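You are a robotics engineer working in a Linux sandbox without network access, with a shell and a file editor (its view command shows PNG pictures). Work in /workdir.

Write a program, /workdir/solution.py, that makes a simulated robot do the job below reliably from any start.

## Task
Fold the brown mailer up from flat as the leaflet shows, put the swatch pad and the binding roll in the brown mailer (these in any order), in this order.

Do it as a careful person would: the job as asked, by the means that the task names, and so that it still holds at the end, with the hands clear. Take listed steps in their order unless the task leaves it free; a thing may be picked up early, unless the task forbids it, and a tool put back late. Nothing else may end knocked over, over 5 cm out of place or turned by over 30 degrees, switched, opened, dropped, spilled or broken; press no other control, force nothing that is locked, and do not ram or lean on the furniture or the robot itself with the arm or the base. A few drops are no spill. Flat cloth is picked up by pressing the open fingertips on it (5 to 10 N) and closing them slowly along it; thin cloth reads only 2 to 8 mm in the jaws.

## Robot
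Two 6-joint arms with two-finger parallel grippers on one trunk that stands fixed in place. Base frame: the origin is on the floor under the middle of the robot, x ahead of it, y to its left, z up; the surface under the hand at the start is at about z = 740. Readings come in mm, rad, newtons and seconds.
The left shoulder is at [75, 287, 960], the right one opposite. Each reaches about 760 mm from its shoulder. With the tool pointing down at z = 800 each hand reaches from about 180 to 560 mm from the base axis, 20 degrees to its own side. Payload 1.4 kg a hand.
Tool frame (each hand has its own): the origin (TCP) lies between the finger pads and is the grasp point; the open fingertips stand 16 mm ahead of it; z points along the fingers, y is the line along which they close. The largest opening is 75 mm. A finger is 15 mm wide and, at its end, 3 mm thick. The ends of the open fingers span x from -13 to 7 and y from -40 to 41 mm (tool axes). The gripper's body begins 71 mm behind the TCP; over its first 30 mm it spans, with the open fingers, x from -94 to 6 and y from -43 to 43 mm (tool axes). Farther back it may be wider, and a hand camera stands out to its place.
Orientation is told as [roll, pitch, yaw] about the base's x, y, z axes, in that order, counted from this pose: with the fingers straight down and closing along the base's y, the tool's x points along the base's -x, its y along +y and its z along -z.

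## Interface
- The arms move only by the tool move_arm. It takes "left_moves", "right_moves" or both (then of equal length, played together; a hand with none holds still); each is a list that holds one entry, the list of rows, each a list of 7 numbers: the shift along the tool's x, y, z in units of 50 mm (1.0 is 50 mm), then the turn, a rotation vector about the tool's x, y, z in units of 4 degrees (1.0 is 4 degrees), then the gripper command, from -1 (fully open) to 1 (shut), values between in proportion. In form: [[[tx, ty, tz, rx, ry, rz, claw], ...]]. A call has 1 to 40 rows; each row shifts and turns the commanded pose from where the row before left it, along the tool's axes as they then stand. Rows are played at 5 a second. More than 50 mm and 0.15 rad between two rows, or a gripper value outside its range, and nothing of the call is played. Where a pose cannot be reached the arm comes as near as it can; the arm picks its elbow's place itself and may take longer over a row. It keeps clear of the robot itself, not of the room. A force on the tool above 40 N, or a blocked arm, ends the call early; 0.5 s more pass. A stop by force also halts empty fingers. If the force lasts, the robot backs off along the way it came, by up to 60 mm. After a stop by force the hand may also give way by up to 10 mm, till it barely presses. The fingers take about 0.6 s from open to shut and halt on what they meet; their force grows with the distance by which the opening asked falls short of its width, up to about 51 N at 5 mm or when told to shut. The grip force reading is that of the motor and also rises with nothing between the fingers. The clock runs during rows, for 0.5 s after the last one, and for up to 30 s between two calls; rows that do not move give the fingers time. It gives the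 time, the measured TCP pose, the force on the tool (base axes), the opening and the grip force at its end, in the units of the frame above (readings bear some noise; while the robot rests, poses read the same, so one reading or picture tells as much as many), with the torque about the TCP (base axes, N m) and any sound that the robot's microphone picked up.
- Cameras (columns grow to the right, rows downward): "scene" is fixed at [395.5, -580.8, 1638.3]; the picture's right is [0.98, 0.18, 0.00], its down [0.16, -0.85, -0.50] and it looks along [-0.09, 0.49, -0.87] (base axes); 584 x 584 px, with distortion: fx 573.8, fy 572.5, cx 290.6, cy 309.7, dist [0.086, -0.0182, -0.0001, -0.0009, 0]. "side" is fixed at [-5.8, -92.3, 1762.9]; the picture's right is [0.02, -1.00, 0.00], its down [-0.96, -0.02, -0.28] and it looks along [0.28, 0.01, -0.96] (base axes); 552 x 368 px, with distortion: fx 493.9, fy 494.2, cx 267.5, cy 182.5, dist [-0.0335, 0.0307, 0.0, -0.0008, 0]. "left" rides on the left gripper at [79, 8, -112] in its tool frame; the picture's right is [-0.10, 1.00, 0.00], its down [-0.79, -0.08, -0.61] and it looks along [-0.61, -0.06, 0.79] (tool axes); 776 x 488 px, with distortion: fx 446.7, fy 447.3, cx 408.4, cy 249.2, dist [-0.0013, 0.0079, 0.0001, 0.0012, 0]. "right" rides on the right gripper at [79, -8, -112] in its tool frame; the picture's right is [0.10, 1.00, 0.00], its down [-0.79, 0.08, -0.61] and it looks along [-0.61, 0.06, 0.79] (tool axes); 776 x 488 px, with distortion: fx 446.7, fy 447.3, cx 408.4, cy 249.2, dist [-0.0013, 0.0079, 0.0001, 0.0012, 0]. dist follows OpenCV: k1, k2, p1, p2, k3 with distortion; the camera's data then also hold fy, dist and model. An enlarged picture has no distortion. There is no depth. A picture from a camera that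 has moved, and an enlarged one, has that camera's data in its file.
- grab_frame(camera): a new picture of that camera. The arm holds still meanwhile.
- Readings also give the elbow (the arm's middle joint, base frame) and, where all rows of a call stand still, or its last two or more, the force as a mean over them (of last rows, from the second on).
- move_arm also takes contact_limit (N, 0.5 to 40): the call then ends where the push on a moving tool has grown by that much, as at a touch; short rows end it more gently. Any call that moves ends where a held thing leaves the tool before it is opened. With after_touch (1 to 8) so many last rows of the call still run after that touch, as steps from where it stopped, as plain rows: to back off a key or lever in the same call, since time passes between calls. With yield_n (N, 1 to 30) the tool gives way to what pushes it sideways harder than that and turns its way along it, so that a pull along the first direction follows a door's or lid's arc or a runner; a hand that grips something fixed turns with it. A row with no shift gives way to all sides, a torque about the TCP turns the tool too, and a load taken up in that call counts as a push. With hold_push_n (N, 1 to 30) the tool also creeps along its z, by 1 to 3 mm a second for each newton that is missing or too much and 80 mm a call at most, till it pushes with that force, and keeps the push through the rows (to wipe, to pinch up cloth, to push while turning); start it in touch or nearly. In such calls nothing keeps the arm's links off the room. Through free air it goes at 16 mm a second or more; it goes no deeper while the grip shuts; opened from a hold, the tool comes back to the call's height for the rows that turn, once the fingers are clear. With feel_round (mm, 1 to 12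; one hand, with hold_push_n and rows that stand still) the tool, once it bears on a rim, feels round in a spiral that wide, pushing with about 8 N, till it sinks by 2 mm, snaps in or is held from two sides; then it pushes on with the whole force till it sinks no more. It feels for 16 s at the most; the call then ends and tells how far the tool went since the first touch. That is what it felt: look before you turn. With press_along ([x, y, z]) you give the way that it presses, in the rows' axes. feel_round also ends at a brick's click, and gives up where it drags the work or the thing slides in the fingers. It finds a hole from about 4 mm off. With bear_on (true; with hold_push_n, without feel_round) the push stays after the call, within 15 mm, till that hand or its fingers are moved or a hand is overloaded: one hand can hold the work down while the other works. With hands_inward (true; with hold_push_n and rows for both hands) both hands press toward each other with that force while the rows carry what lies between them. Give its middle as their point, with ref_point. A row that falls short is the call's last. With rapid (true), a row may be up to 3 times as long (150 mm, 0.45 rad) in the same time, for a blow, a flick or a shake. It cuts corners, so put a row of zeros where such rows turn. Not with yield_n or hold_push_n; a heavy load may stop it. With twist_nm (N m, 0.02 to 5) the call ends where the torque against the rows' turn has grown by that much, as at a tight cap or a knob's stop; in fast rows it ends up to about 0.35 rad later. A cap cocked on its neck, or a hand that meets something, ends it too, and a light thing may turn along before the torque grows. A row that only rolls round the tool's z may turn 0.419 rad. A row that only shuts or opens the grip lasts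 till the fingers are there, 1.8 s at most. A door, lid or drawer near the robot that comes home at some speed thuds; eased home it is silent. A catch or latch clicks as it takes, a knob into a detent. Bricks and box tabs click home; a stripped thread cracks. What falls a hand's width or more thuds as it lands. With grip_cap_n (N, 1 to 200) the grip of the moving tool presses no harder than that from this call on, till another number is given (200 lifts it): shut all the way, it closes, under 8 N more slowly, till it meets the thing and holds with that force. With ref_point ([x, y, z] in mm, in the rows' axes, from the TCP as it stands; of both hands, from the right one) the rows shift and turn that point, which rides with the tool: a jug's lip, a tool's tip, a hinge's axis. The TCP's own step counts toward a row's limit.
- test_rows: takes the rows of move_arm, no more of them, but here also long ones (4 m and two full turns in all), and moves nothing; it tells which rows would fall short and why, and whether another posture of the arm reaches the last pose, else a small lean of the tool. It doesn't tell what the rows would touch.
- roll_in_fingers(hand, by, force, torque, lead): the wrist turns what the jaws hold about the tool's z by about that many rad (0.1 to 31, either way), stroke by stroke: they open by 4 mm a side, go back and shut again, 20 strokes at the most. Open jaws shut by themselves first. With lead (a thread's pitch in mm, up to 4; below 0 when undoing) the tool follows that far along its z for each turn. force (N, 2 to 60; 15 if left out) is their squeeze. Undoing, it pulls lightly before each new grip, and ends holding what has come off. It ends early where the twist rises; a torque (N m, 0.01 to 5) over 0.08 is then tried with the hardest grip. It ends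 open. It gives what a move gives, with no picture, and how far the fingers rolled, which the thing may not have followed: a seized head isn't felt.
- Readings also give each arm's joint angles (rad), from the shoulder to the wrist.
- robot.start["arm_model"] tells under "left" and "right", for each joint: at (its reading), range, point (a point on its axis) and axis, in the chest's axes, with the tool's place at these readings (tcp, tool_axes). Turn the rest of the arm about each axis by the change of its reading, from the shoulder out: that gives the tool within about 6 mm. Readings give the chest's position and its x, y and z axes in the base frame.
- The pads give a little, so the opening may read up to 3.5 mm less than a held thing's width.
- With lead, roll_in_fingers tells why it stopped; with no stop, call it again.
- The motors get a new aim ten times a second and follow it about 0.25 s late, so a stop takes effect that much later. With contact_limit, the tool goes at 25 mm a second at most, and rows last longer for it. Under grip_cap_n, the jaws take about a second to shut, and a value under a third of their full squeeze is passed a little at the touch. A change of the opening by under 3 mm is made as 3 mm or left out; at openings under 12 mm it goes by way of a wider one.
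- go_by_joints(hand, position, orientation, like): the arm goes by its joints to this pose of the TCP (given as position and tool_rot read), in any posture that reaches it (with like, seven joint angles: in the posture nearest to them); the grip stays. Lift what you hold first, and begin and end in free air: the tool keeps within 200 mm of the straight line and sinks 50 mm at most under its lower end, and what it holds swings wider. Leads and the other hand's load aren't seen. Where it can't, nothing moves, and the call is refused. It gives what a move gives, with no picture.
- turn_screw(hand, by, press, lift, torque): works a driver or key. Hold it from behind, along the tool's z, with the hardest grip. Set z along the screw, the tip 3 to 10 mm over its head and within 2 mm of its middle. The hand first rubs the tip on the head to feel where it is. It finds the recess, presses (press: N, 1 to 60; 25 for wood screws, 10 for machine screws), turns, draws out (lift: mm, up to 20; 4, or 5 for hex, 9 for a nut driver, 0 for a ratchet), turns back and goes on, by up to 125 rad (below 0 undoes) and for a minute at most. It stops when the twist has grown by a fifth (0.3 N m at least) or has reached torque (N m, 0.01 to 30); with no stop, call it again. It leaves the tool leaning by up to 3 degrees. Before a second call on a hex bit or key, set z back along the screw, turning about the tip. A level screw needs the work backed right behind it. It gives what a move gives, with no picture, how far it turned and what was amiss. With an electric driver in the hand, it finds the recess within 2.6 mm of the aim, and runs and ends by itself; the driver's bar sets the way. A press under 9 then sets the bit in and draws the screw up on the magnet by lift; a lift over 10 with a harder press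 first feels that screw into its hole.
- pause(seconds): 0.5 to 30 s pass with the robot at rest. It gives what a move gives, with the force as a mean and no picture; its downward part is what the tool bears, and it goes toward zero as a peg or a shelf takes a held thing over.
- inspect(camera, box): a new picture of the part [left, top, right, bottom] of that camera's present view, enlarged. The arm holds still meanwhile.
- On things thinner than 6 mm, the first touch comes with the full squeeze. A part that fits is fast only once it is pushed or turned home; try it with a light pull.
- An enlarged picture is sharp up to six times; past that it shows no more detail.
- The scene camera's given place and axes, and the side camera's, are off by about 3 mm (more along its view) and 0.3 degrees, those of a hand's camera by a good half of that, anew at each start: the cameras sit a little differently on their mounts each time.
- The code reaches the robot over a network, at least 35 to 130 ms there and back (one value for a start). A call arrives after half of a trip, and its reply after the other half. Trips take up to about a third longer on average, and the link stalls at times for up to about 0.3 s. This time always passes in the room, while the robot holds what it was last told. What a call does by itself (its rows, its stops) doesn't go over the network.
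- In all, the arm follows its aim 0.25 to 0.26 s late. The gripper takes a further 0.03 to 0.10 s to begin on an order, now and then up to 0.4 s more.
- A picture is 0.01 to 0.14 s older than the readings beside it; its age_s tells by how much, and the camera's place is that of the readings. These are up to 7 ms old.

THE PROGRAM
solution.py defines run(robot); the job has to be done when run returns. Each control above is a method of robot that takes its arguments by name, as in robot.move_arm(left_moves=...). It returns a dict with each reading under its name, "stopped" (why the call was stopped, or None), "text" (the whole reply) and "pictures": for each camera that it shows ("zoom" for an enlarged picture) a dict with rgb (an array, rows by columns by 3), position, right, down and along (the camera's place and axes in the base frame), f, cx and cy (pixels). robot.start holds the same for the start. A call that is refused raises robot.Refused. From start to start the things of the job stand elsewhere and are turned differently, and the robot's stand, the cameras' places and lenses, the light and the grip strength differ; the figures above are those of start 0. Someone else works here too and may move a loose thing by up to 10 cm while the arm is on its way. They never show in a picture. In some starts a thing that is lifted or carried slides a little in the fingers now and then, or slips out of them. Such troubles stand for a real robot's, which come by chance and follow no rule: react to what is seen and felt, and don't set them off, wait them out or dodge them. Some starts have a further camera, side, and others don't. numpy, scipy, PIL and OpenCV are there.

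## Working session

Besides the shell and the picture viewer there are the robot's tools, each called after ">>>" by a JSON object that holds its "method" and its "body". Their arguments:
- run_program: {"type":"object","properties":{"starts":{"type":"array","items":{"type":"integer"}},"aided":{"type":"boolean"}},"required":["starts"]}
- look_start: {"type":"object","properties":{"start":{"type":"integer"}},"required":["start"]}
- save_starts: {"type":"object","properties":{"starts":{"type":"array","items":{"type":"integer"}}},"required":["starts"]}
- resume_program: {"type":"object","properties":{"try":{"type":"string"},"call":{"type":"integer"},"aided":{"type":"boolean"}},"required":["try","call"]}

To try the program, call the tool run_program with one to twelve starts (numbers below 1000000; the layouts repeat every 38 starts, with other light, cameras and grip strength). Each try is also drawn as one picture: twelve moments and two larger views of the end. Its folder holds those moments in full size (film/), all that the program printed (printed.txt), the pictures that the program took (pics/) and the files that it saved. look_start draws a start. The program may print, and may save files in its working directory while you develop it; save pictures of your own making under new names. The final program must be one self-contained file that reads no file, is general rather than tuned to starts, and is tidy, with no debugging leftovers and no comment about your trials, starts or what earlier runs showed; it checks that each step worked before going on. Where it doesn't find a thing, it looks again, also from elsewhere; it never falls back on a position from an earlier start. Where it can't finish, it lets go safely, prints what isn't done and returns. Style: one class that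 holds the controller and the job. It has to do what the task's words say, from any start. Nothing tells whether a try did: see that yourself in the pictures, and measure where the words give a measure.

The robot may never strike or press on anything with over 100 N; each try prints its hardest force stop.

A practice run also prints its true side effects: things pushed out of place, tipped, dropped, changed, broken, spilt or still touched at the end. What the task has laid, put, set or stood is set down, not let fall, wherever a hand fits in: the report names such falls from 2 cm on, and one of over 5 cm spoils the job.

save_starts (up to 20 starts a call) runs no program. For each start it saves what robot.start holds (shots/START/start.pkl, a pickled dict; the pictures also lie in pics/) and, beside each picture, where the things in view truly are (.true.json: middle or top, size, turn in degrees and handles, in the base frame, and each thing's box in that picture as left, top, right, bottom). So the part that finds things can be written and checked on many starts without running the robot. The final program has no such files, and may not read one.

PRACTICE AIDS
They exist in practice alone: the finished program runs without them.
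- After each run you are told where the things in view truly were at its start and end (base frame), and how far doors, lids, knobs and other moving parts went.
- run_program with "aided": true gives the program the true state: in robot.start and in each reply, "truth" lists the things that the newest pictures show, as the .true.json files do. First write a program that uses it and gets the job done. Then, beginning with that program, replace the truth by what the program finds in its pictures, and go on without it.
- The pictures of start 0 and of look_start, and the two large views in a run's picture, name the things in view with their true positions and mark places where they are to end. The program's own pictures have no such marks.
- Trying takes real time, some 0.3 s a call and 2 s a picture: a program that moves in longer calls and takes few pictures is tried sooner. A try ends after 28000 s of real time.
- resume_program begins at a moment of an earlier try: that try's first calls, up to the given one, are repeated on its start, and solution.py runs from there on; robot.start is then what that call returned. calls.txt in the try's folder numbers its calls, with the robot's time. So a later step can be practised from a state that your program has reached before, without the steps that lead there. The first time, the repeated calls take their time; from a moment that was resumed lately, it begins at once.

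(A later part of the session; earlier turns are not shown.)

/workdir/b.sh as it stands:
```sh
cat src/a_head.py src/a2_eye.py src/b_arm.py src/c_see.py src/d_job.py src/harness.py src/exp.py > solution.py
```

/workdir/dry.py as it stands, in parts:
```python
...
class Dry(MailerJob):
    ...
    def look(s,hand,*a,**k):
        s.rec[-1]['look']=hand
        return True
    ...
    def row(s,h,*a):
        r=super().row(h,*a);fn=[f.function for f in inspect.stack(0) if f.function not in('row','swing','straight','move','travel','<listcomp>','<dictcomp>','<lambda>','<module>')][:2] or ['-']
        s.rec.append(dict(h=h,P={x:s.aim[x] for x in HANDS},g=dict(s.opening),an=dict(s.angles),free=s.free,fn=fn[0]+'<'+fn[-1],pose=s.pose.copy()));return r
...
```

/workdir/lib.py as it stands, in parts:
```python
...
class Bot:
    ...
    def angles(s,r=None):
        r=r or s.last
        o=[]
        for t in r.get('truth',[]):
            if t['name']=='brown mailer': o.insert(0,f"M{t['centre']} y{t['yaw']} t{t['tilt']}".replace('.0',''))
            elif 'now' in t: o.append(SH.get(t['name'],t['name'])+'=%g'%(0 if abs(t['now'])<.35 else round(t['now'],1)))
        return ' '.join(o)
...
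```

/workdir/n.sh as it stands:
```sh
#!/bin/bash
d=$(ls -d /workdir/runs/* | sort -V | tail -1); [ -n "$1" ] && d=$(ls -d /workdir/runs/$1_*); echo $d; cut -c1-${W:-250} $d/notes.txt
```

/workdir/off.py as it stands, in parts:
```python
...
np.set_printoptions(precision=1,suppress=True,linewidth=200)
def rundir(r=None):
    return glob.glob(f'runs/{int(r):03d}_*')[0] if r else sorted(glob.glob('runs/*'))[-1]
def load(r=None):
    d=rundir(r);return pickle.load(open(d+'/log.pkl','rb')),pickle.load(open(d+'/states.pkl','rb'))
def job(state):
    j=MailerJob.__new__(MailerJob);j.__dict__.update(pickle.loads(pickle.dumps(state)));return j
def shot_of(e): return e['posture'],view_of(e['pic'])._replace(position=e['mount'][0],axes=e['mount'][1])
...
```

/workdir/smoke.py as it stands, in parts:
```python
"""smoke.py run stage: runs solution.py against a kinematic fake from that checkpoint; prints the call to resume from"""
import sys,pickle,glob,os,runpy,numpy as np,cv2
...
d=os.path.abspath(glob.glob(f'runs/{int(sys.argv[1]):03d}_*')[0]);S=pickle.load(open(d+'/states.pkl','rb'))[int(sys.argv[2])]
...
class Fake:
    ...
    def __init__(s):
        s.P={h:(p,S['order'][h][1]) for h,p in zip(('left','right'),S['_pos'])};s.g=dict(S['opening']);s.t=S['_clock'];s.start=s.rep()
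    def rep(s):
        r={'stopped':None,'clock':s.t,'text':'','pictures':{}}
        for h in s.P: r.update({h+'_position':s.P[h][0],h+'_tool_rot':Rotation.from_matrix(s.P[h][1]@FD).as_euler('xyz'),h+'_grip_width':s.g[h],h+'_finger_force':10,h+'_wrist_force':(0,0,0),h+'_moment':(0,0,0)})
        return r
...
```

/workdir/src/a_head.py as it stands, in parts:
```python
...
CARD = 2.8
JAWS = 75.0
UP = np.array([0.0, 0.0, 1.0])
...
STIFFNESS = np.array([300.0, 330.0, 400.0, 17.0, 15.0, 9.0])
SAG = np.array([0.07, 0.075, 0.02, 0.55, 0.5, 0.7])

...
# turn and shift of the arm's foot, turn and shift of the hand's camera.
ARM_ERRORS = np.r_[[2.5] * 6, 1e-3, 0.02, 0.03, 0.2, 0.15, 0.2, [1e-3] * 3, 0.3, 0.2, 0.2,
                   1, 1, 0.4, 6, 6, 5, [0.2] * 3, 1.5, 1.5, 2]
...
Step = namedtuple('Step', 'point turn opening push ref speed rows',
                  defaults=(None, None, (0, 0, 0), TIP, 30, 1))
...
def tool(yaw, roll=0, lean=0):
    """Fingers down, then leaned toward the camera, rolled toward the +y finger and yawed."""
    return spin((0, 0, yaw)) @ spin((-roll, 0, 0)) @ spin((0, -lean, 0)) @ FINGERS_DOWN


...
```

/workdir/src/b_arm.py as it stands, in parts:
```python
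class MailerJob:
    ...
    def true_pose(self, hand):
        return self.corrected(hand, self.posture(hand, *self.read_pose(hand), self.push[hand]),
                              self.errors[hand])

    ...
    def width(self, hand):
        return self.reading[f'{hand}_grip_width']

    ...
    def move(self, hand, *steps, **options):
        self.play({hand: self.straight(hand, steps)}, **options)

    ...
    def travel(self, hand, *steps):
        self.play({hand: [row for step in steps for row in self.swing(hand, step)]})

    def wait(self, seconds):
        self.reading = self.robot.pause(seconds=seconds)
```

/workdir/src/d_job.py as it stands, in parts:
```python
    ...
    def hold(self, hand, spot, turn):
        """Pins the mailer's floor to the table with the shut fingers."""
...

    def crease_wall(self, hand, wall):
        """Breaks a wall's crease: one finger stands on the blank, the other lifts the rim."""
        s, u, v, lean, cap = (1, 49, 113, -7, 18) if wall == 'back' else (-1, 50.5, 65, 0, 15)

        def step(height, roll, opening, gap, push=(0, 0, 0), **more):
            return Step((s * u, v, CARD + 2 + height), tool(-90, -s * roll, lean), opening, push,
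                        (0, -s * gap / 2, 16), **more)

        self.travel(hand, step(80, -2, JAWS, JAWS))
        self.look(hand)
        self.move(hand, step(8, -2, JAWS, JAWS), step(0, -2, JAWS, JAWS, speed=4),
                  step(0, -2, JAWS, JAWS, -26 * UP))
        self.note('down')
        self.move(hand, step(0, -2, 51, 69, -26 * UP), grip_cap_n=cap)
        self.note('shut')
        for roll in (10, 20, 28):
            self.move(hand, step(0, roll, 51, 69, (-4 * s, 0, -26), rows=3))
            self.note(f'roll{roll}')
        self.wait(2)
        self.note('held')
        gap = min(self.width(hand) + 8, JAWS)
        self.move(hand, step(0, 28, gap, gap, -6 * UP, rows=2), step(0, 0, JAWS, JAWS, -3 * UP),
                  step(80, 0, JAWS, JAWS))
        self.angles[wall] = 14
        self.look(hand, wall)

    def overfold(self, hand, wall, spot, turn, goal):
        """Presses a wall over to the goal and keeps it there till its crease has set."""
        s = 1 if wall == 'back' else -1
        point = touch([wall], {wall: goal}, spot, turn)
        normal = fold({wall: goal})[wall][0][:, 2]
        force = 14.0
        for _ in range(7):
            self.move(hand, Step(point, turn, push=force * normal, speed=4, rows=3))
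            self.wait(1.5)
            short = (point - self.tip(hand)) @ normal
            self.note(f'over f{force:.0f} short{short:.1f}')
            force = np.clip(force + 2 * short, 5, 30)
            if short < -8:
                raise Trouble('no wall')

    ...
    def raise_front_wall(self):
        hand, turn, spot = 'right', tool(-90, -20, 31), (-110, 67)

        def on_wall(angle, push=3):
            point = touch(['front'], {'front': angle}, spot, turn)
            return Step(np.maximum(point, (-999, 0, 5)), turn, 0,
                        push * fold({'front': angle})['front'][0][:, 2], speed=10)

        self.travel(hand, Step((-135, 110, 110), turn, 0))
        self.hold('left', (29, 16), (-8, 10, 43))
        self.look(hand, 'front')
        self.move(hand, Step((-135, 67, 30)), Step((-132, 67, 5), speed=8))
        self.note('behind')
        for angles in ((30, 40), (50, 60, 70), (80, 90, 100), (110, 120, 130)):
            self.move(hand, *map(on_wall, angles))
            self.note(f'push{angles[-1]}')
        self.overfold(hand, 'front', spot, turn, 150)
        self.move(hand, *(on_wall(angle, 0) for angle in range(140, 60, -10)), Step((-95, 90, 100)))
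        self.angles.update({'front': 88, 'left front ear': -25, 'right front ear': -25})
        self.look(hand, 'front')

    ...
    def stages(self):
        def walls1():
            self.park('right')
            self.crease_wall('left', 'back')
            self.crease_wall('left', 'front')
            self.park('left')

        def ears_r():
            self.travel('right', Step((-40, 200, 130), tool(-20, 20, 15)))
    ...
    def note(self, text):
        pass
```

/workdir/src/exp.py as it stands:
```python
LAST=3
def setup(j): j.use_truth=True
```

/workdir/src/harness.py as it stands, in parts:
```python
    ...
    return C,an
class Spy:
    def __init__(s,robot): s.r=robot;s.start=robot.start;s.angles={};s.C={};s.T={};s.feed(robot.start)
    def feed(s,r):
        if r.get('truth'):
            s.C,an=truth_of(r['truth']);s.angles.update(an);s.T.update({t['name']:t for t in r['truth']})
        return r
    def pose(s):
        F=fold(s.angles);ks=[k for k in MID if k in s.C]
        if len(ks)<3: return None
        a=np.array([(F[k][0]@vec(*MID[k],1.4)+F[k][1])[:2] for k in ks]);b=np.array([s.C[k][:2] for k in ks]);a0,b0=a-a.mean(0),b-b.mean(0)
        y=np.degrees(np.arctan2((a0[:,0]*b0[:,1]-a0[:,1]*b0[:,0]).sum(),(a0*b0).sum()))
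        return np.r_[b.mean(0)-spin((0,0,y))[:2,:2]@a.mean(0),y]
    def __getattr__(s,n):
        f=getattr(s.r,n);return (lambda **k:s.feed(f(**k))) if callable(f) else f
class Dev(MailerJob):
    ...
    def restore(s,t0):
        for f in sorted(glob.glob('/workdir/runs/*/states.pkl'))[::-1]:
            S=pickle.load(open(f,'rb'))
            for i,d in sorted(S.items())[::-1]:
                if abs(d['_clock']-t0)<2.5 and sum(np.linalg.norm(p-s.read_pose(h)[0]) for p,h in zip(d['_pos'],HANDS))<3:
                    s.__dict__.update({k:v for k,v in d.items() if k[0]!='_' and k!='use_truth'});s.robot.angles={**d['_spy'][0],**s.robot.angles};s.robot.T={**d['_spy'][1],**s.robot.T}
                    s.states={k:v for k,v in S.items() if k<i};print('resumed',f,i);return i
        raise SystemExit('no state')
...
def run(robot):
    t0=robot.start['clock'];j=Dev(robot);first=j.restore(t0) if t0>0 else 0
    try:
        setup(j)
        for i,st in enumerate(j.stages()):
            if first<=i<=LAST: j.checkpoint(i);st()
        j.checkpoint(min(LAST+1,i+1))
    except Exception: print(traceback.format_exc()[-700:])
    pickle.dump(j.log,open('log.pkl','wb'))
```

```bash
cd /workdir; sed -i 's/0.55, 0.5, 0.7\]/0.55, 0.7, 0.7]/; s/0.03, 0.2, 0.15, 0.2,/0.03, 0.2, 0.25, 0.2,/' src/a_head.py; python3 - <<'E'
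p='src/d_job.py';s=open(p).read()
s=s.replace("""        self.travel(hand, Step((-135, 110, 110), turn, 0))
        self.hold('left'""","""        self.travel(hand, Step((-135, 110, 110), turn, 0))
        self.travel('left', Step((-40, 130, 130), tool(-15, 10, 35)))
        self.hold('left'""")
open(p,'w').write(s)
s=open('dry.py').read()
s=s.replace("self.push[hand]","self.push[hand]").replace("s.t=0\n","s.t=0\n",1).replace("if f.function not in('row',","if f.function not in('row',")
open('dry.py','w').write(s)
E
python3 dry.py "[(395,119,11),(378,150,10)]"; sh b.sh
```

```text
(395, 119, 11) 363 
(378, 150, 10) 363 fold_ear<ears_l l slab 11 [-56,130,89]F
```

>>> {"method": "run_program", "body": {"starts": [25], "aided": true}}

```text
start 25: the program ran to its end; ended at 0 s after 0 calls; force stops 0; side effects: none; picture: runs/068_start25/film.png
truly, at the start (base frame, mm): brown mailer middle [410.0, 125.0, 741.0], turned -78.0 degrees; swatch pad middle [557.0, -105.0, 752.0], turned 164.0 degrees; brown mailer inside top [414.0, 126.0, 743.0], turned -78.0 degrees; binding roll middle [386.0, -208.0, 756.0], turned 56.0 degrees; brown mailer left outer wall middle [382.0, 254.0, 741.0], turned to 0.0 degrees (shut 90.0, open 0.0); brown mailer left wall top middle [375.0, 286.0, 741.0], turned to 0.0 degrees (shut 90.0, open 0.0); brown mailer left front ear middle [293.0, 231.0, 741.0], turned to 0.0 degrees (shut 90.0, open 0.0); brown mailer left back ear middle [472.0, 270.0, 741.0], turned to 0.0 degrees (shut 90.0, open 0.0); brown mailer left inner wall middle [368.0, 317.0, 741.0], turned to 0.0 degrees (shut 90.0, open 0.0); brown mailer front wall middle [320.0, 105.0, 741.0], turned to 0.0 degrees (shut 90.0, open 0.0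); brown mailer right inner wall middle [452.0, -67.0, 741.0], turned to 0.0 degrees (shut 90.0, open 0.0); brown mailer back wall middle [501.0, 145.0, 741.0], turned to 0.0 degrees (shut 90.0, open 0.0); brown mailer right front ear middle [348.0, -20.0, 741.0], turned to -0.0 degrees (shut 90.0, open 0.0); brown mailer right wall top middle [445.0, -36.0, 741.0], turned to 0.0 degrees (shut 90.0, open 0.0); brown mailer right outer wall middle [439.0, -5.0, 741.0], turned to 0.0 degrees (shut 90.0, open 0.0); brown mailer left lid wing middle [568.0, 276.0, 741.0], turned to 0.0 degrees (shut 90.0, open 0.0)
truly, at the end (base frame, mm): brown mailer middle [410.0, 125.0, 741.0], turned -78.0 degrees; swatch pad middle [557.0, -105.0, 752.0], turned 164.0 degrees; brown mailer inside top [414.0, 126.0, 743.0], turned -78.0 degrees; binding roll middle [386.0, -208.0, 756.0], turned 56.0 degrees; brown mailer left outer wall middle [382.0, 254.0, 741.0], turned to 0.0 degrees (shut 90.0, open 0.0); brown mailer left wall top middle [375.0, 286.0, 741.0], turned to 0.0 degrees (shut 90.0, open 0.0); brown mailer left front ear middle [293.0, 231.0, 741.0], turned to 0.0 degrees (shut 90.0, open 0.0); brown mailer left back ear middle [472.0, 270.0, 741.0], turned to 0.0 degrees (shut 90.0, open 0.0); brown mailer left inner wall middle [368.0, 317.0, 741.0], turned to 0.0 degrees (shut 90.0, open 0.0); brown mailer front wall middle [320.0, 105.0, 741.0], turned to 0.0 degrees (shut 90.0, open 0.0); brown mailer right inner wall middle [452.0, -67.0, 741.0], turned to 0.0 degrees (shut 90.0, open 0.0); brown mailer back wall middle [501.0, 145.0, 741.0], turned to 0.0 degrees (shut 90.0, open 0.0); brown mailer right front ear middle [348.0, -20.0, 741.0], turned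 to -0.0 degrees (shut 90.0, open 0.0); brown mailer right wall top middle [445.0, -36.0, 741.0], turned to 0.0 degrees (shut 90.0, open 0.0); brown mailer right outer wall middle [439.0, -5.0, 741.0], turned to 0.0 degrees (shut 90.0, open 0.0); brown mailer left lid wing middle [568.0, 276.0, 741.0], turned to 0.0 degrees (shut 90.0, open 0.0)
truly, parts that move: brown mailer left outer wall turns from 90 (shut) to 0 (open) degrees: 0 at the start, 0 to 0 on the way, 0 at the end; brown mailer left wall top turns from 90 (shut) to 0 (open) degrees: 0 at the start, 0 to 0 on the way, 0 at the end; brown mailer left front ear turns from 90 (shut) to 0 (open) degrees: 0 at the start, 0 to 0 on the way, 0 at the end; brown mailer left back ear turns from 90 (shut) to 0 (open) degrees: 0 at the start, 0 to 0 on the way, 0 at the end; brown mailer left inner wall turns from 90 (shut) to 0 (open) degrees: 0 at the start, 0 to 0 on the way, 0 at the end; brown mailer front wall turns from 90 (shut) to 0 (open) degrees: 0 at the start, 0 to 0 on the way, 0 at the end; brown mailer right inner wall turns from 90 (shut) to 0 (open) degrees: 0 at the start, 0 to 0 on the way, 0 at the end; brown mailer back wall turns from 90 (shut) to 0 (open) degrees: 0 at the start, 0 to 0 on the way, 0 at the end
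```

```bash
cd /workdir; W=150 ./n.sh
```

```text
/workdir/runs/068_start25
Traceback (most recent call last):
  File "solution.py", line 976, in run
    if first<=i<=LAST: j.checkpoint(i);st()
                       ~~~~~~~~~~~~^^^
  File "solution.py", line 934, in checkpoint
    s.states[i]=dict({k:pickle.loads(pickle.dumps(v)) for k,v in s.__dict__.items() if k not in s.KEEP},_spy=(dict(s.robot.angles),dict(s.robot.T)),_c
                                     ~~~~~~~~~~~~^^^
_pickle.PicklingError: Can't pickle <class '<run_path>.Push'>: import of module '<run_path>' failed
```

```bash
cd /workdir; python3 - <<'E'
p='src/harness.py';s=open(p).read()
s=s.replace("class Spy:","""def plain(x):
    if hasattr(x,'_fields'): return {'__nt':type(x).__name__,'v':[plain(a) for a in x]}
    if isinstance(x,dict): return {k:plain(v) for k,v in x.items()}
    if isinstance(x,(list,tuple)): return type(x)(plain(v) for v in x)
    return x.copy() if isinstance(x,np.ndarray) else x
def unplain(x):
    if isinstance(x,dict): return globals()[x['__nt']](*map(unplain,x['v'])) if '__nt' in x else {k:unplain(v) for k,v in x.items()}
    if isinstance(x,(list,tuple)): return type(x)(unplain(v) for v in x)
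    return x
class Spy:""")
s=s.replace("{k:pickle.loads(pickle.dumps(v)) for k,v","{k:plain(v) for k,v").replace("s.__dict__.update({k:v for k,v in d.items() if k[0]","s.__dict__.update({k:unplain(v) for k,v in d.items() if k[0]")
s=s.replace("pickle.dump(j.log,","pickle.dump(plain(j.log),")
open(p,'w').write(s)
s=open('off.py').read()
s=s.replace("def rundir","h=open('src/harness.py').read();exec(h[h.index('def plain'):h.index('class Spy')])\ndef rundir").replace("j.__dict__.update(pickle.loads(pickle.dumps(state)))","j.__dict__.update(unplain(plain(state)))")
open('off.py','w').write(s)
s=open('smoke.py').read()
s=s.replace("s.start=s.rep()","s.start=s.rep()\n        if s.t==0: s.start=pickle.load(open('/workdir/shots/25/start.pkl','rb'))")
open('smoke.py','w').write(s)
E
sh b.sh; python3 smoke.py 62 0
```

```text
Traceback (most recent call last):
  File "/workdir/solution.py", line 985, in run
    if first<=i<=LAST: j.checkpoint(i);st()
                                       ~~^^
  File "/workdir/solution.py", line 965, in survey
    t=time.process_time();r=super().survey();tp=s.robot.pose()
                            ~~~~~~~~~~~~~~^^
  File "/workdir/solution.py", line 616, in survey
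    blank = self.calibrate(blank, shots, [fit.edges for fit in fits])
  File "/workdir/solution.py", line 626, in calibrate
    raise Trouble('the hands do not see enough of the blank')
<run_path>.Trouble: the hands do not see enough of the blank


resume 062_start25 []
```

```bash
cd /workdir; sed -i 's/LAST=3/LAST=7/' src/exp.py; sh b.sh
```

```text
(no output)
```

>>> {"method": "run_program", "body": {"starts": [25], "aided": true}}

```text
start 25: the program ran to its end; ended at 119 s after 73 calls; force stops 0; side effects: mailer is still touched; picture: runs/069_start25/film.png
truly, at the start (base frame, mm): brown mailer middle [410.0, 125.0, 741.0], turned -78.0 degrees; swatch pad middle [557.0, -105.0, 752.0], turned 164.0 degrees; brown mailer inside top [414.0, 126.0, 743.0], turned -78.0 degrees; binding roll middle [386.0, -208.0, 756.0], turned 56.0 degrees; brown mailer left outer wall middle [382.0, 254.0, 741.0], turned to 0.0 degrees (shut 90.0, open 0.0); brown mailer left wall top middle [375.0, 286.0, 741.0], turned to 0.0 degrees (shut 90.0, open 0.0); brown mailer left front ear middle [293.0, 231.0, 741.0], turned to 0.0 degrees (shut 90.0, open 0.0); brown mailer left back ear middle [472.0, 270.0, 741.0], turned to 0.0 degrees (shut 90.0, open 0.0); brown mailer left inner wall middle [368.0, 317.0, 741.0], turned to 0.0 degrees (shut 90.0, open 0.0); brown mailer front wall middle [320.0, 105.0, 741.0], turned to 0.0 degrees (shut 90.0, open 0.0); brown mailer right inner wall middle [452.0, -67.0, 741.0], turned to 0.0 degrees (shut 90.0, open 0.0); brown mailer back wall middle [501.0, 145.0, 741.0], turned to 0.0 degrees (shut 90.0, open 0.0); brown mailer right front ear middle [348.0, -20.0, 741.0], turned to -0.0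 degrees (shut 90.0, open 0.0); brown mailer right wall top middle [445.0, -36.0, 741.0], turned to 0.0 degrees (shut 90.0, open 0.0); brown mailer right outer wall middle [439.0, -5.0, 741.0], turned to 0.0 degrees (shut 90.0, open 0.0); brown mailer left lid wing middle [568.0, 276.0, 741.0], turned to 0.0 degrees (shut 90.0, open 0.0)
truly, at the end (base frame, mm): brown mailer middle [412.0, 122.0, 741.0], turned -80.0 degrees; swatch pad middle [557.0, -105.0, 752.0], turned 164.0 degrees; brown mailer inside top [416.0, 123.0, 743.0], turned -80.0 degrees; binding roll middle [386.0, -208.0, 756.0], turned 56.0 degrees; brown mailer left outer wall middle [389.0, 253.0, 742.0], turned to 0.5 degrees (shut 90.0, open 0.0); brown mailer front wall middle [322.0, 106.0, 749.0], turned to 16.2 degrees (shut 90.0, open 0.0); brown mailer right front ear middle [345.0, -20.0, 749.0], turned to -0.0 degrees (shut 90.0, open 0.0); brown mailer left front ear middle [300.0, 233.0, 749.0], turned to 0.5 degrees (shut 90.0, open 0.0); brown mailer right outer wall middle [435.0, -8.0, 742.0], turned to 0.0 degrees (shut 90.0, open 0.0); brown mailer left wall top middle [383.0, 285.0, 742.0], turned to -0.0 degrees (shut 90.0, open 0.0); brown mailer right wall top middle [441.0, -40.0, 742.0], turned to -0.0 degrees (shut 90.0, open 0.0); brown mailer left inner wall middle [378.0, 316.0, 742.0], turned to -0.0 degrees (shut 90.0, open 0.0); brown mailer left back ear middle [480.0, 265.0, 745.0], turned to 0.3 degrees (shut 90.0, open 0.0); brown mailer back wall middle [503.0, 138.0, 745.0], turned to 7.7 degrees (shut 90.0, open 0.0); brown mailer right inner wall middle [446.0, -71.0, 742.0], turned to -0.0 degrees (shut 90.0, open 0.0); brown mailer right back ear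 middle [524.0, 12.0, 745.0], turned to -0.0 degrees (shut 90.0, open 0.0)
truly, parts that move: brown mailer left outer wall turns from 90 (shut) to 0 (open) degrees: 0 at the start, 0 to 0.7 on the way, 0.5 at the end; brown mailer left wall top turns from 90 (shut) to 0 (open) degrees: 0 at the start, 0 to 0 on the way, -0 at the end; brown mailer left front ear turns from 90 (shut) to 0 (open) degrees: 0 at the start, 0 to 0.6 on the way, 0.5 at the end; brown mailer left back ear turns from 90 (shut) to 0 (open) degrees: 0 at the start, 0 to 7.1 on the way, 0.3 at the end; brown mailer left inner wall turns from 90 (shut) to 0 (open) degrees: 0 at the start, 0 to 0 on the way, -0 at the end; brown mailer front wall turns from 90 (shut) to 0 (open) degrees: 0 at the start, 0 to 37.3 on the way, 16.2 at the end; brown mailer right inner wall turns from 90 (shut) to 0 (open) degrees: 0 at the start, 0 to 0 on the way, -0 at the end; brown mailer back wall turns from 90 (shut) to 0 (open) degrees: 0 at the start, 0 to 34.9 on the way, 7.7 at the end
```

```bash
cd /workdir; W=130 ./n.sh
```

```text
/workdir/runs/069_start25
== stage 0 at 0.0
survey [395.2 119.5  11.3] gauge [-14.9  -5.4  -1. ] cpu 29
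== stage 1 at 28.4
[56] look22: l(87,113,84) e(0,0,1) F(-1,1,0) g75/0   
[58] down: l(86,117,7) e(0,4,3) F(-1,-1,30) g75/0   
[59] shut: l(83,118,6) e(-1,5,2) F(3,-1,30) g70/15   
[61] roll10: l(83,116,12) e(0,3,1) F(4,0,30) g69/15 Lbe=5 back=14  
[62] roll20: l(81,117,18) e(0,4,1) F(5,0,29) g67/12 back=27  
[64] roll28: l(83,116,24) e(4,3,3) F(5,0,26) g60/9 Lbe=7 back=35  
[66] held: l(82,116,22) e(2,3,1) F(2,-1,25) g52/0 Lbe=0 back=7 lid=-2 M[-1.7 -0.4 -0.2] 
[69] look23: l(86,112,83) e(-1,-1,-2) F(0,0,-1) g75/0  M[-2.  -0.8 -0. ] 
[71] look24: l(-87,65,84) e(1,0,1) F(1,-2,0) g75/0   
[74] down: l(-86,67,4) e(2,2,1) F(0,-1,27) g75/0   
[75] shut: l(-84,68,5) e(1,3,1) F(-2,-3,28) g71/14   
[77] roll10: l(-86,67,13) e(-1,2,2) F(-6,-3,32) g71/11 front=15  
[78] roll20: l(-85,66,19) e(-2,1,3) F(-4,-3,32) g69/12 front=27  
[80] roll28: l(-84,66,25) e(-3,1,4) F(-3,-3,30) g68/11 front=37  
[83] held: l(-84,66,25) e(-3,1,4) F(-1,-3,30) g68/11   
[86] look25: l(-89,64,85) e(-1,-1,0) F(3,-3,0) g75/0 front=16  
== stage 2 at 88.5
[92] look26: r(-61,66,89) e(-1,1,-1) F(1,-2,0) g0/35   
[98] look27: l(164,190,90) e(-1,0,0) F(-2,-1,0) g30/0   
[100] under: l(184,127,5) e(3,5,1) F(0,4,3) g0/0 back=9 M[ 1.7 -0.9 -1.1] 
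[101] sweep30: l(185,124,13) e(0,2,-2) F(1,2,-4) g0/0 back=13 Lw=2 M[ 3.  -1.3 -1.8] 
[103] sweep50: l(171,123,50) e(-2,1,-6) F(4,2,-5) g0/0 back=27 Lw=13 lid=3 M[ 3.6 -1.8 -2.2] 
[105] sweep70: l(134,121,92) e(-3,-1,-2) F(1,-1,0) g0/0 back=8 Lw=10 M[ 3.9 -1.7 -2.4] 
[106] sweep90: l(83,120,111) e(-6,-2,-3) F(2,0,-1) g0/0  M[ 4.  -1.7 -2.3] 
[108] sweep110: l(35,120,108) e(-5,-2,-4) F(2,0,-2) g0/0  M[ 3.9 -1.8 -2.3] 
[110] sweep130: l(-6,122,89) e(-5,0,-4) F(2,0,-1) g0/0  M[ 3.9 -1.8 -2.3] 
[111] slide0.25: l(0,107,76) e(-8,1,-4) F(-2,0,0) g0/0  M[ 3.9 -1.8 -2.3] 
[113] slide0.5: l(9,92,63) e(-9,1,-2) F(-2,0,0) g0/0  M[ 3.9 -1.8 -2.3] 
[114] slide0.75: l(19,77,52) e(-10,2,-2) F(0,1,2) g0/0  M[ 3.9 -1.8 -2.3] 
[116] slide1: l(27,62,37) e(-12,2,-4) F(-3,1,1) g0/0  M[ 3.9 -1.8 -2.3] 
[119] over f14 short-28.1: l(-12,72,19) e(-39,12,-10) F(1,0,0) g0/0  M[ 3.9 -1.8 -2.3] 
Traceback (most recent call last):
  File "solution.py", line 985, in run
    if first<=i<=LAST: j.checkpoint(i);st()
                                       ~~^^
  File "solution.py", line 741, in raise_back_wall
    self.overfold(hand, 'back', press, tool(*press_turn), 150)
    ~~~~~~~~~~~~~^^^^^^^^^^^^^^^^^^^^^^^^^^^^^^^^^^^^^^^^^^^^^
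  File "solution.py", line 710, in overfold
    raise Trouble('no wall')
<run_path>.Trouble: no wall
```

```bash
cd /workdir; python3 - <<'E'
p='src/d_job.py';s=open(p).read()
a=s.index("    def crease_wall");b=s.index("    def overfold")
s=s[:a]+'''    def crease_wall(self, hand, wall):
        """Breaks a wall's crease: one finger stands on the blank, the other lifts the rim."""
        s, v, lean, height, top = (1, 113, -7, 55.5, 44) if wall == 'back' else (-1, 65, 0, 58, 32)
        rest = np.radians(max(self.angles.get(wall, 0), 0))
        ahead = 70.8 - height * np.cos(rest)
        rim = height * np.sin(rest)
        first = max(np.degrees(np.arcsin((rim - 7) / 71)), 0) if rim > 3 else -2
        bite = min(rim, 7)

        def step(roll, opening=None, push=(0, 0, 0), above=0, **more):
            tilt = np.radians(roll)
            gap = opening or (ahead * np.cos(tilt) - 1.5
                              + np.sqrt(height ** 2 - (bite + ahead * np.sin(tilt)) ** 2))
            return Step((s * (64 - ahead - above * np.sin(tilt)), v, CARD + 2 + above * np.cos(tilt)),
                        tool(-90, -s * roll, lean), opening or gap - 18, push,
                        (0, -s * gap / 2, 16), **more)

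        self.travel(hand, step(first, JAWS, above=80))
        self.look(hand)
        self.move(hand, step(first, JAWS, above=12), step(first, JAWS, speed=4),
                  step(first, JAWS, -26 * UP))
        self.note(f'down {first:.0f}')
        self.move(hand, step(first, push=-26 * UP), grip_cap_n=18 if rim < 3 else 11)
        self.note('shut')
        for roll in np.linspace(first, top, 6)[1:]:
            self.move(hand, step(roll, push=(-s * min(3 + roll / 8, 7), 0, -26), rows=3),
                      grip_cap_n=18 if roll < 18 and rim < 3 else 11)
            self.note(f'roll{roll:.0f}')
            if self.width(hand) < 54:
                break
        self.wait(2)
        self.note('held')
        gap = min(self.width(hand) + 8, JAWS)
        self.move(hand, step(roll, gap, -6 * UP, rows=2), step(max(first, 15), JAWS, -3 * UP),
                  step(15, JAWS, above=80))
        self.angles[wall] = 20
        self.look(hand, wall)

'''+s[b:]
s=s.replace("""            self.crease_wall('left', 'back')
            self.crease_wall('left', 'front')
""","""            self.crease_wall('left', 'back')
            self.crease_wall('left', 'back')
            self.crease_wall('left', 'front')
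            self.crease_wall('left', 'front')
""")
open(p,'w').write(s)
E
sed -i 's/LAST=7/LAST=1/' src/exp.py; sh b.sh; python3 dry.py "[(395,119,11),(378,280,10),(440,150,15),(378,20,10)]"; python3 smoke.py 69 1
```

```text
(395, 119, 11) 378 
the left hand cannot reach [308. 434. 864.] fold_ear<ears_l
(378, 280, 10) 267 fold_ear<ears_l l ik 9 [-37,144,87]M
(440, 150, 15) 379 
(378, 20, 10) 378 fold_ear<ears_l l slab 10 [-57,134,85]F
ok 48 s, 1441 chars
resume 069_start25 [['31', '28.4'], ['32', '28.5'], ['33', '28.8']]
```

```bash
cd /workdir; ls; ls src; wc -l src/*.py solution.py; cat src/d_job.py
```

```text
b.sh
cal.py
caldata.py
cho.py
dev.py
dry.py
e.py
fits.pkl
geo.py
layouts.pkl
lib.py
mk.sh
mont.py
n.sh
o1.txt
o2.txt
off.py
pics
runs
sh.py
shots
smoke.py
solution.py
src
start0
t1.py
t10.py
t11.py
t12.py
t13.py
t14.py
t15.py
t16.py
t17.py
t18.py
t19.py
t2.py
t20.py
t21.py
t22.py
t23.py
t24.py
t25.py
t26.py
t27.py
t3.py
t30.py
t31.py
t32.py
t33.py
t34.py
t4.py
t5.py
t6.py
t7.py
t8.py
t9.py
top.py
v
vis.py
a2_eye.py
a_head.py
b_arm.py
c_see.py
d_job.py
exp.py
harness.py
   196 src/a2_eye.py
   150 src/a_head.py
   209 src/b_arm.py
    94 src/c_see.py
   259 src/d_job.py
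     2 src/exp.py
    94 src/harness.py
  1004 solution.py
  2008 total
    # ---- Holding the mailer down

    def hold(self, hand, spot, turn):
        """Pins the mailer's floor to the table with the shut fingers."""
        point, turn = vec(*spot, CARD + 2), tool(*turn)
        self.travel(hand, Step(point + (-30, 10, 85), turn, 0))
        self.look(hand)
        self.move(hand, Step(point + 6 * UP),
                  Step(point, speed=3), Step(point, push=-24 * UP, rows=4))
        self.pinned = point, turn

    def unhold(self, hand):
        point, turn = self.pinned
        self.move(hand, Step(point, rows=4), Step(point + 8 * UP, speed=5),
                  Step(point + (-30, 10, 85)))

    def park(self, hand):
        self.travel(hand, self.within_reach(hand, Step((-60, 230, 170), tool(-30, 0, 10))))

    # ---- Front and back wall

    def crease_wall(self, hand, wall):
        """Breaks a wall's crease: one finger stands on the blank, the other lifts the rim."""
        s, v, lean, height, top = (1, 113, -7, 55.5, 44) if wall == 'back' else (-1, 65, 0, 58, 32)
        rest = np.radians(max(self.angles.get(wall, 0), 0))
        ahead = 70.8 - height * np.cos(rest)
        rim = height * np.sin(rest)
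        first = max(np.degrees(np.arcsin((rim - 7) / 71)), 0) if rim > 3 else -2
        bite = min(rim, 7)

        def step(roll, opening=None, push=(0, 0, 0), above=0, **more):
            tilt = np.radians(roll)
            gap = opening or (ahead * np.cos(tilt) - 1.5
                              + np.sqrt(height ** 2 - (bite + ahead * np.sin(tilt)) ** 2))
            return Step((s * (64 - ahead - above * np.sin(tilt)), v, CARD + 2 + above * np.cos(tilt)),
                        tool(-90, -s * roll, lean), opening or gap - 18, push,
                        (0, -s * gap / 2, 16), **more)

        self.travel(hand, step(first, JAWS, above=80))
        self.look(hand)
        self.move(hand, step(first, JAWS, above=12), step(first, JAWS, speed=4),
                  step(first, JAWS, -26 * UP))
        self.note(f'down {first:.0f}')
        self.move(hand, step(first, push=-26 * UP), grip_cap_n=18 if rim < 3 else 11)
        self.note('shut')
        for roll in np.linspace(first, top, 6)[1:]:
            self.move(hand, step(roll, push=(-s * min(3 + roll / 8, 7), 0, -26), rows=3),
                      grip_cap_n=18 if roll < 18 and rim < 3 else 11)
            self.note(f'roll{roll:.0f}')
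            if self.width(hand) < 54:
                break
        self.wait(2)
        self.note('held')
        gap = min(self.width(hand) + 8, JAWS)
        self.move(hand, step(roll, gap, -6 * UP, rows=2), step(max(first, 15), JAWS, -3 * UP),
                  step(15, JAWS, above=80))
        self.angles[wall] = 20
        self.look(hand, wall)

    def overfold(self, hand, wall, spot, turn, goal):
        """Presses a wall over to the goal and keeps it there till its crease has set."""
        s = 1 if wall == 'back' else -1
        point = touch([wall], {wall: goal}, spot, turn)
        normal = fold({wall: goal})[wall][0][:, 2]
        force = 14.0
        for _ in range(7):
            self.move(hand, Step(point, turn, push=force * normal, speed=4, rows=3))
            self.wait(1.5)
            short = (point - self.tip(hand)) @ normal
            self.note(f'over f{force:.0f} short{short:.1f}')
            force = np.clip(force + 2 * short, 5, 30)
            if short < -8:
                raise Trouble('no wall')

    def raise_back_wall(self):
        hand = 'left'
        sweep = [(14, 40, 54, 3), (70, 18, 51, 13)]
        under, press, press_turn = vec(176, 122), vec(110, 60), vec(-65, 0, 17)
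        panels = ['back', 'lid', 'left wing']

        def on_wing(angle, push=2):
            turn = tool(*blend(angle, sweep))
            point = touch(panels, {'back': angle}, under, turn)
            normal = fold({'back': angle})['back'][0][:, 2]
            return Step(np.maximum(point, (-99, 0, 4)), turn, 0, push * normal, speed=12)

        def to_wall(part):
            turn = tool(*blend(part, [(0, *sweep[1][1:]), (1, *press_turn)]))
            return Step(touch(panels, {'back': 130}, under + (press - under) * part, turn), turn,
                        push=3 * fold({'back': 130})['back'][0][:, 2], speed=12)

        self.hold('right', (-30, 55), (-100, -50, 8))
        turn = tool(*sweep[0][1:])
        self.travel(hand, Step((165, 190, 90), turn, 0))
        self.look(hand, 'back')
        self.move(hand, Step((178, 165, 12)), Step((181, 152, 4), speed=8), Step((181, 122, 4), speed=8))
        self.note('under')
        for angles in ((25, 30), (40, 50), (60, 70), (80, 90), (100, 110), (120, 130)):
            self.move(hand, *map(on_wing, angles))
            self.note(f'sweep{angles[-1]}')
        for part in (.25, .5, .75, 1):
            self.move(hand, to_wall(part))
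            self.note(f'slide{part}')
        self.overfold(hand, 'back', press, tool(*press_turn), 150)
        self.move(hand, *map(to_wall, (1, .75, .5, .25)), *(on_wing(angle, 0) for angle in range(130, 70, -10)))
        self.note('back')
        self.move(hand, Step((130, 185, 110)))
        self.angles.update({'back': 88, 'left back ear': -25, 'right back ear': -25})
        self.travel(hand, Step((0, 210, 150), tool(-30, 10, 15)))
        self.look(hand, 'back')
        self.unhold('right')

    def raise_front_wall(self):
        hand, turn, spot = 'right', tool(-90, -20, 31), (-110, 67)

        def on_wall(angle, push=3):
            point = touch(['front'], {'front': angle}, spot, turn)
            return Step(np.maximum(point, (-999, 0, 5)), turn, 0,
                        push * fold({'front': angle})['front'][0][:, 2], speed=10)

        self.travel(hand, Step((-135, 110, 110), turn, 0))
        self.travel('left', Step((-40, 130, 130), tool(-15, 10, 35)))
        self.hold('left', (29, 16), (-8, 10, 43))
        self.look(hand, 'front')
        self.move(hand, Step((-135, 67, 30)), Step((-132, 67, 5), speed=8))
        self.note('behind')
        for angles in ((30, 40), (50, 60, 70), (80, 90, 100), (110, 120, 130)):
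            self.move(hand, *map(on_wall, angles))
            self.note(f'push{angles[-1]}')
        self.overfold(hand, 'front', spot, turn, 150)
        self.move(hand, *(on_wall(angle, 0) for angle in range(140, 60, -10)), Step((-95, 90, 100)))
        self.angles.update({'front': 88, 'left front ear': -25, 'right front ear': -25})
        self.look(hand, 'front')

    # ---- Ears

    def fold_ear(self, hand, wall):
        ear, s = f'left {wall} ear', 1 if wall == 'back' else -1
        # Ear angle, the tool's yaw, roll and lean, the finger's distance from the ear's crease.
        table = ([(-44, 77, 47, -19, 52), (0, 41, 43, 9, 52), (30, 16, 40, 28, 45), (60, 19, 39, 31, 38),
                  (156, 28, 36, 39, 38)] if wall == 'back' else
                 [(-55, -79, -14, 17, 42), (156, -88, 2, 43, 38)])

        def on_ear(angle, push=2):
            *turn, radius = blend(angle, table)
            turn, angles = tool(*turn), {wall: self.angles[wall], ear: angle}
            return Step(touch([ear], angles, (s * 102, 100 + radius), turn), turn, 0,
                        push * fold(angles)[ear][0][:, 2], speed=14)

        start = on_ear(-44, 0)
        self.travel(hand, start._replace(point=start.point + ((0, 55, 50) if s > 0 else (0, 10, 55))))
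        self.look(hand)
        self.move(hand, start._replace(point=start.point + ((0, 25, 5) if s > 0 else (0, 0, 25))), start)
        self.note('behind')
        for angles in ((-30, -15, 0), (15, 30, 45, 60), (75, 90, 105, 120), (135, 148, 158)):
            self.move(hand, *map(on_ear, angles))
            self.note(f'ear{angles[-1]}')
        self.wait(12)
        self.note('held')
        end = on_ear(72, 0)
        self.move(hand, *(on_ear(angle, 0) for angle in (145, 130, 115, 100, 85)), end,
                  Step(end.point + (-10, 35, 70)))
        self.angles[f'{hand} {wall} ear'] = 91
        self.look(hand, f'{hand} {wall} ear')

    # ---- Side walls

    def roll_side(self, hand):
        for lean in range(14, 52, 3):
            u = -15 + (lean - 14) / 2
            if self.room(hand, [Step((u, 92, 66), tool(0, 0, lean)), Step((u, 92, 10), tool(0, 0, lean)),
                                Step((u, 66, 66), tool(0, 0, lean))]) > 15:
                break
        low = 5.5 * np.sin(np.radians(lean))

        def step(v, z, roll, opening, finger=0, push=(0, 0), **more):
            return Step((u, v, z + low), tool(0, roll, lean), opening, (0, *push),
                        (0, finger * opening / 2, 16), **more)

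        def on_inner(outer, top, inner, along, roll, push=2):
            turn, angles = tool(0, roll, lean), {'left outer': outer, 'left top': top, 'left inner': inner}
            point = touch(['left inner', 'left top'], angles, (u, 168 + along), turn)
            return Step(np.maximum(point, (-99, 0, 2.5 + low)), turn, 0, push * fold(angles)['left inner'][0][:, 2], speed=9)

        self.travel(hand, step(225, 90, 20, JAWS, 1))
        self.look(hand)
        self.move(hand, step(231, 10, 20, JAWS, 1), step(231, .8, 20, JAWS, 1, (0, -3), speed=3),
                  step(225, .8, 20, JAWS, 1, (-6, -1), speed=2))
        self.note(f'lean{lean} rim')
        for angle in (10, 25, 35, 45):
            c, s = np.cos(np.radians(angle)), np.sin(np.radians(angle))
            self.move(hand, step(164 + 60 * c, 1 + 60 * s, 20, JAWS, 1, (-6 * c - 2 * s, 2 * c - 6 * s), speed=6))
            self.note(f'lift{angle}')
        self.wait(2)
        self.move(hand, step(228, 35, 20, JAWS, 1, speed=8), step(240, 40, 50, 0, 0, rows=6))
        self.angles[f'{hand} inner'] = 12
        self.look(hand, f'{hand} inner')
        self.move(hand, step(232, 2.5, 50, 0, speed=10))
        for v in (215, 200, 185):
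            self.move(hand, step(v, 2.5, 50, 0, 0, (-3, 0), speed=6))
            self.note(f'wedge{v}')
        for state in ((15, 3, 24, 16, 50), (30, 4, 24, 18, 48), (50, 4, 24, 20, 44), (70, 4, 24, 22, 40), (90, 5, 26, 25, 32),
                      (92, 25, 32, 28, 24), (92, 50, 36, 30, 12), (92, 54, 38, 30, 0)):
            self.move(hand, on_inner(*state))
            self.note(f'{state}')
        self.move(hand, step(64, 64, 0, 0, -1), step(64, 64, 0, 60, -1, rows=8))
        self.note('open')
        for v, z, opening in ((62, 54, 58), (62, 42, 54), (68, 32, 46), (78, 22, 34), (88, 13, 23)):
            self.move(hand, step(v, z, 0, opening, -1, speed=6))
            self.note(f'{v},{z}')
        self.move(hand, step(99, 11, 0, 0, rows=3), grip_cap_n=200)
        self.note('pinch')
        self.move(hand, step(100, 4, 0, 0, 0, (0, -8), rows=4))
        self.note('slide')
        self.move(hand, step(100, 8, 0, 30, rows=2), step(100, 78, 0, 30), step(100, 70, 0, 3, rows=3))
        self.note('above')
        for force in (5, 12, 20):
            self.move(hand, step(99.5, 60, 0, 3, 0, (0, -force), speed=4, rows=2))
            self.note(f'press{force}')
        self.move(hand, step(99.5, 62, 0, 3), step(130, 130, 10, 3))
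        self.angles.update({f'{hand} {part}': 90 for part in ('outer', 'top', 'inner')})
        self.look(hand)

    def stages(self):
        def walls1():
            self.park('right')
            self.crease_wall('left', 'back')
            self.crease_wall('left', 'back')
            self.crease_wall('left', 'front')
            self.crease_wall('left', 'front')
            self.park('left')

        def ears_r():
            self.travel('right', Step((-40, 200, 130), tool(-20, 20, 15)))
            self.fold_ear('right', 'back')
            self.fold_ear('right', 'front')

        def ears_l():
            self.park('right')
            self.unhold('left')
            self.park('left')
            self.hold('right', (17, 45), (-4, 21, 37))
            self.fold_ear('left', 'back')
            self.fold_ear('left', 'front')

        def side_r():
            self.park('left')
            self.unhold('right')
            self.park('right')
            self.hold('left', (1, 25), (2, 16, 29))
            self.roll_side('right')

        return [self.survey, walls1, self.raise_back_wall, self.raise_front_wall, ears_r, ears_l,
                lambda: self.roll_side('left'), side_r]

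    def note(self, text):
        pass
```

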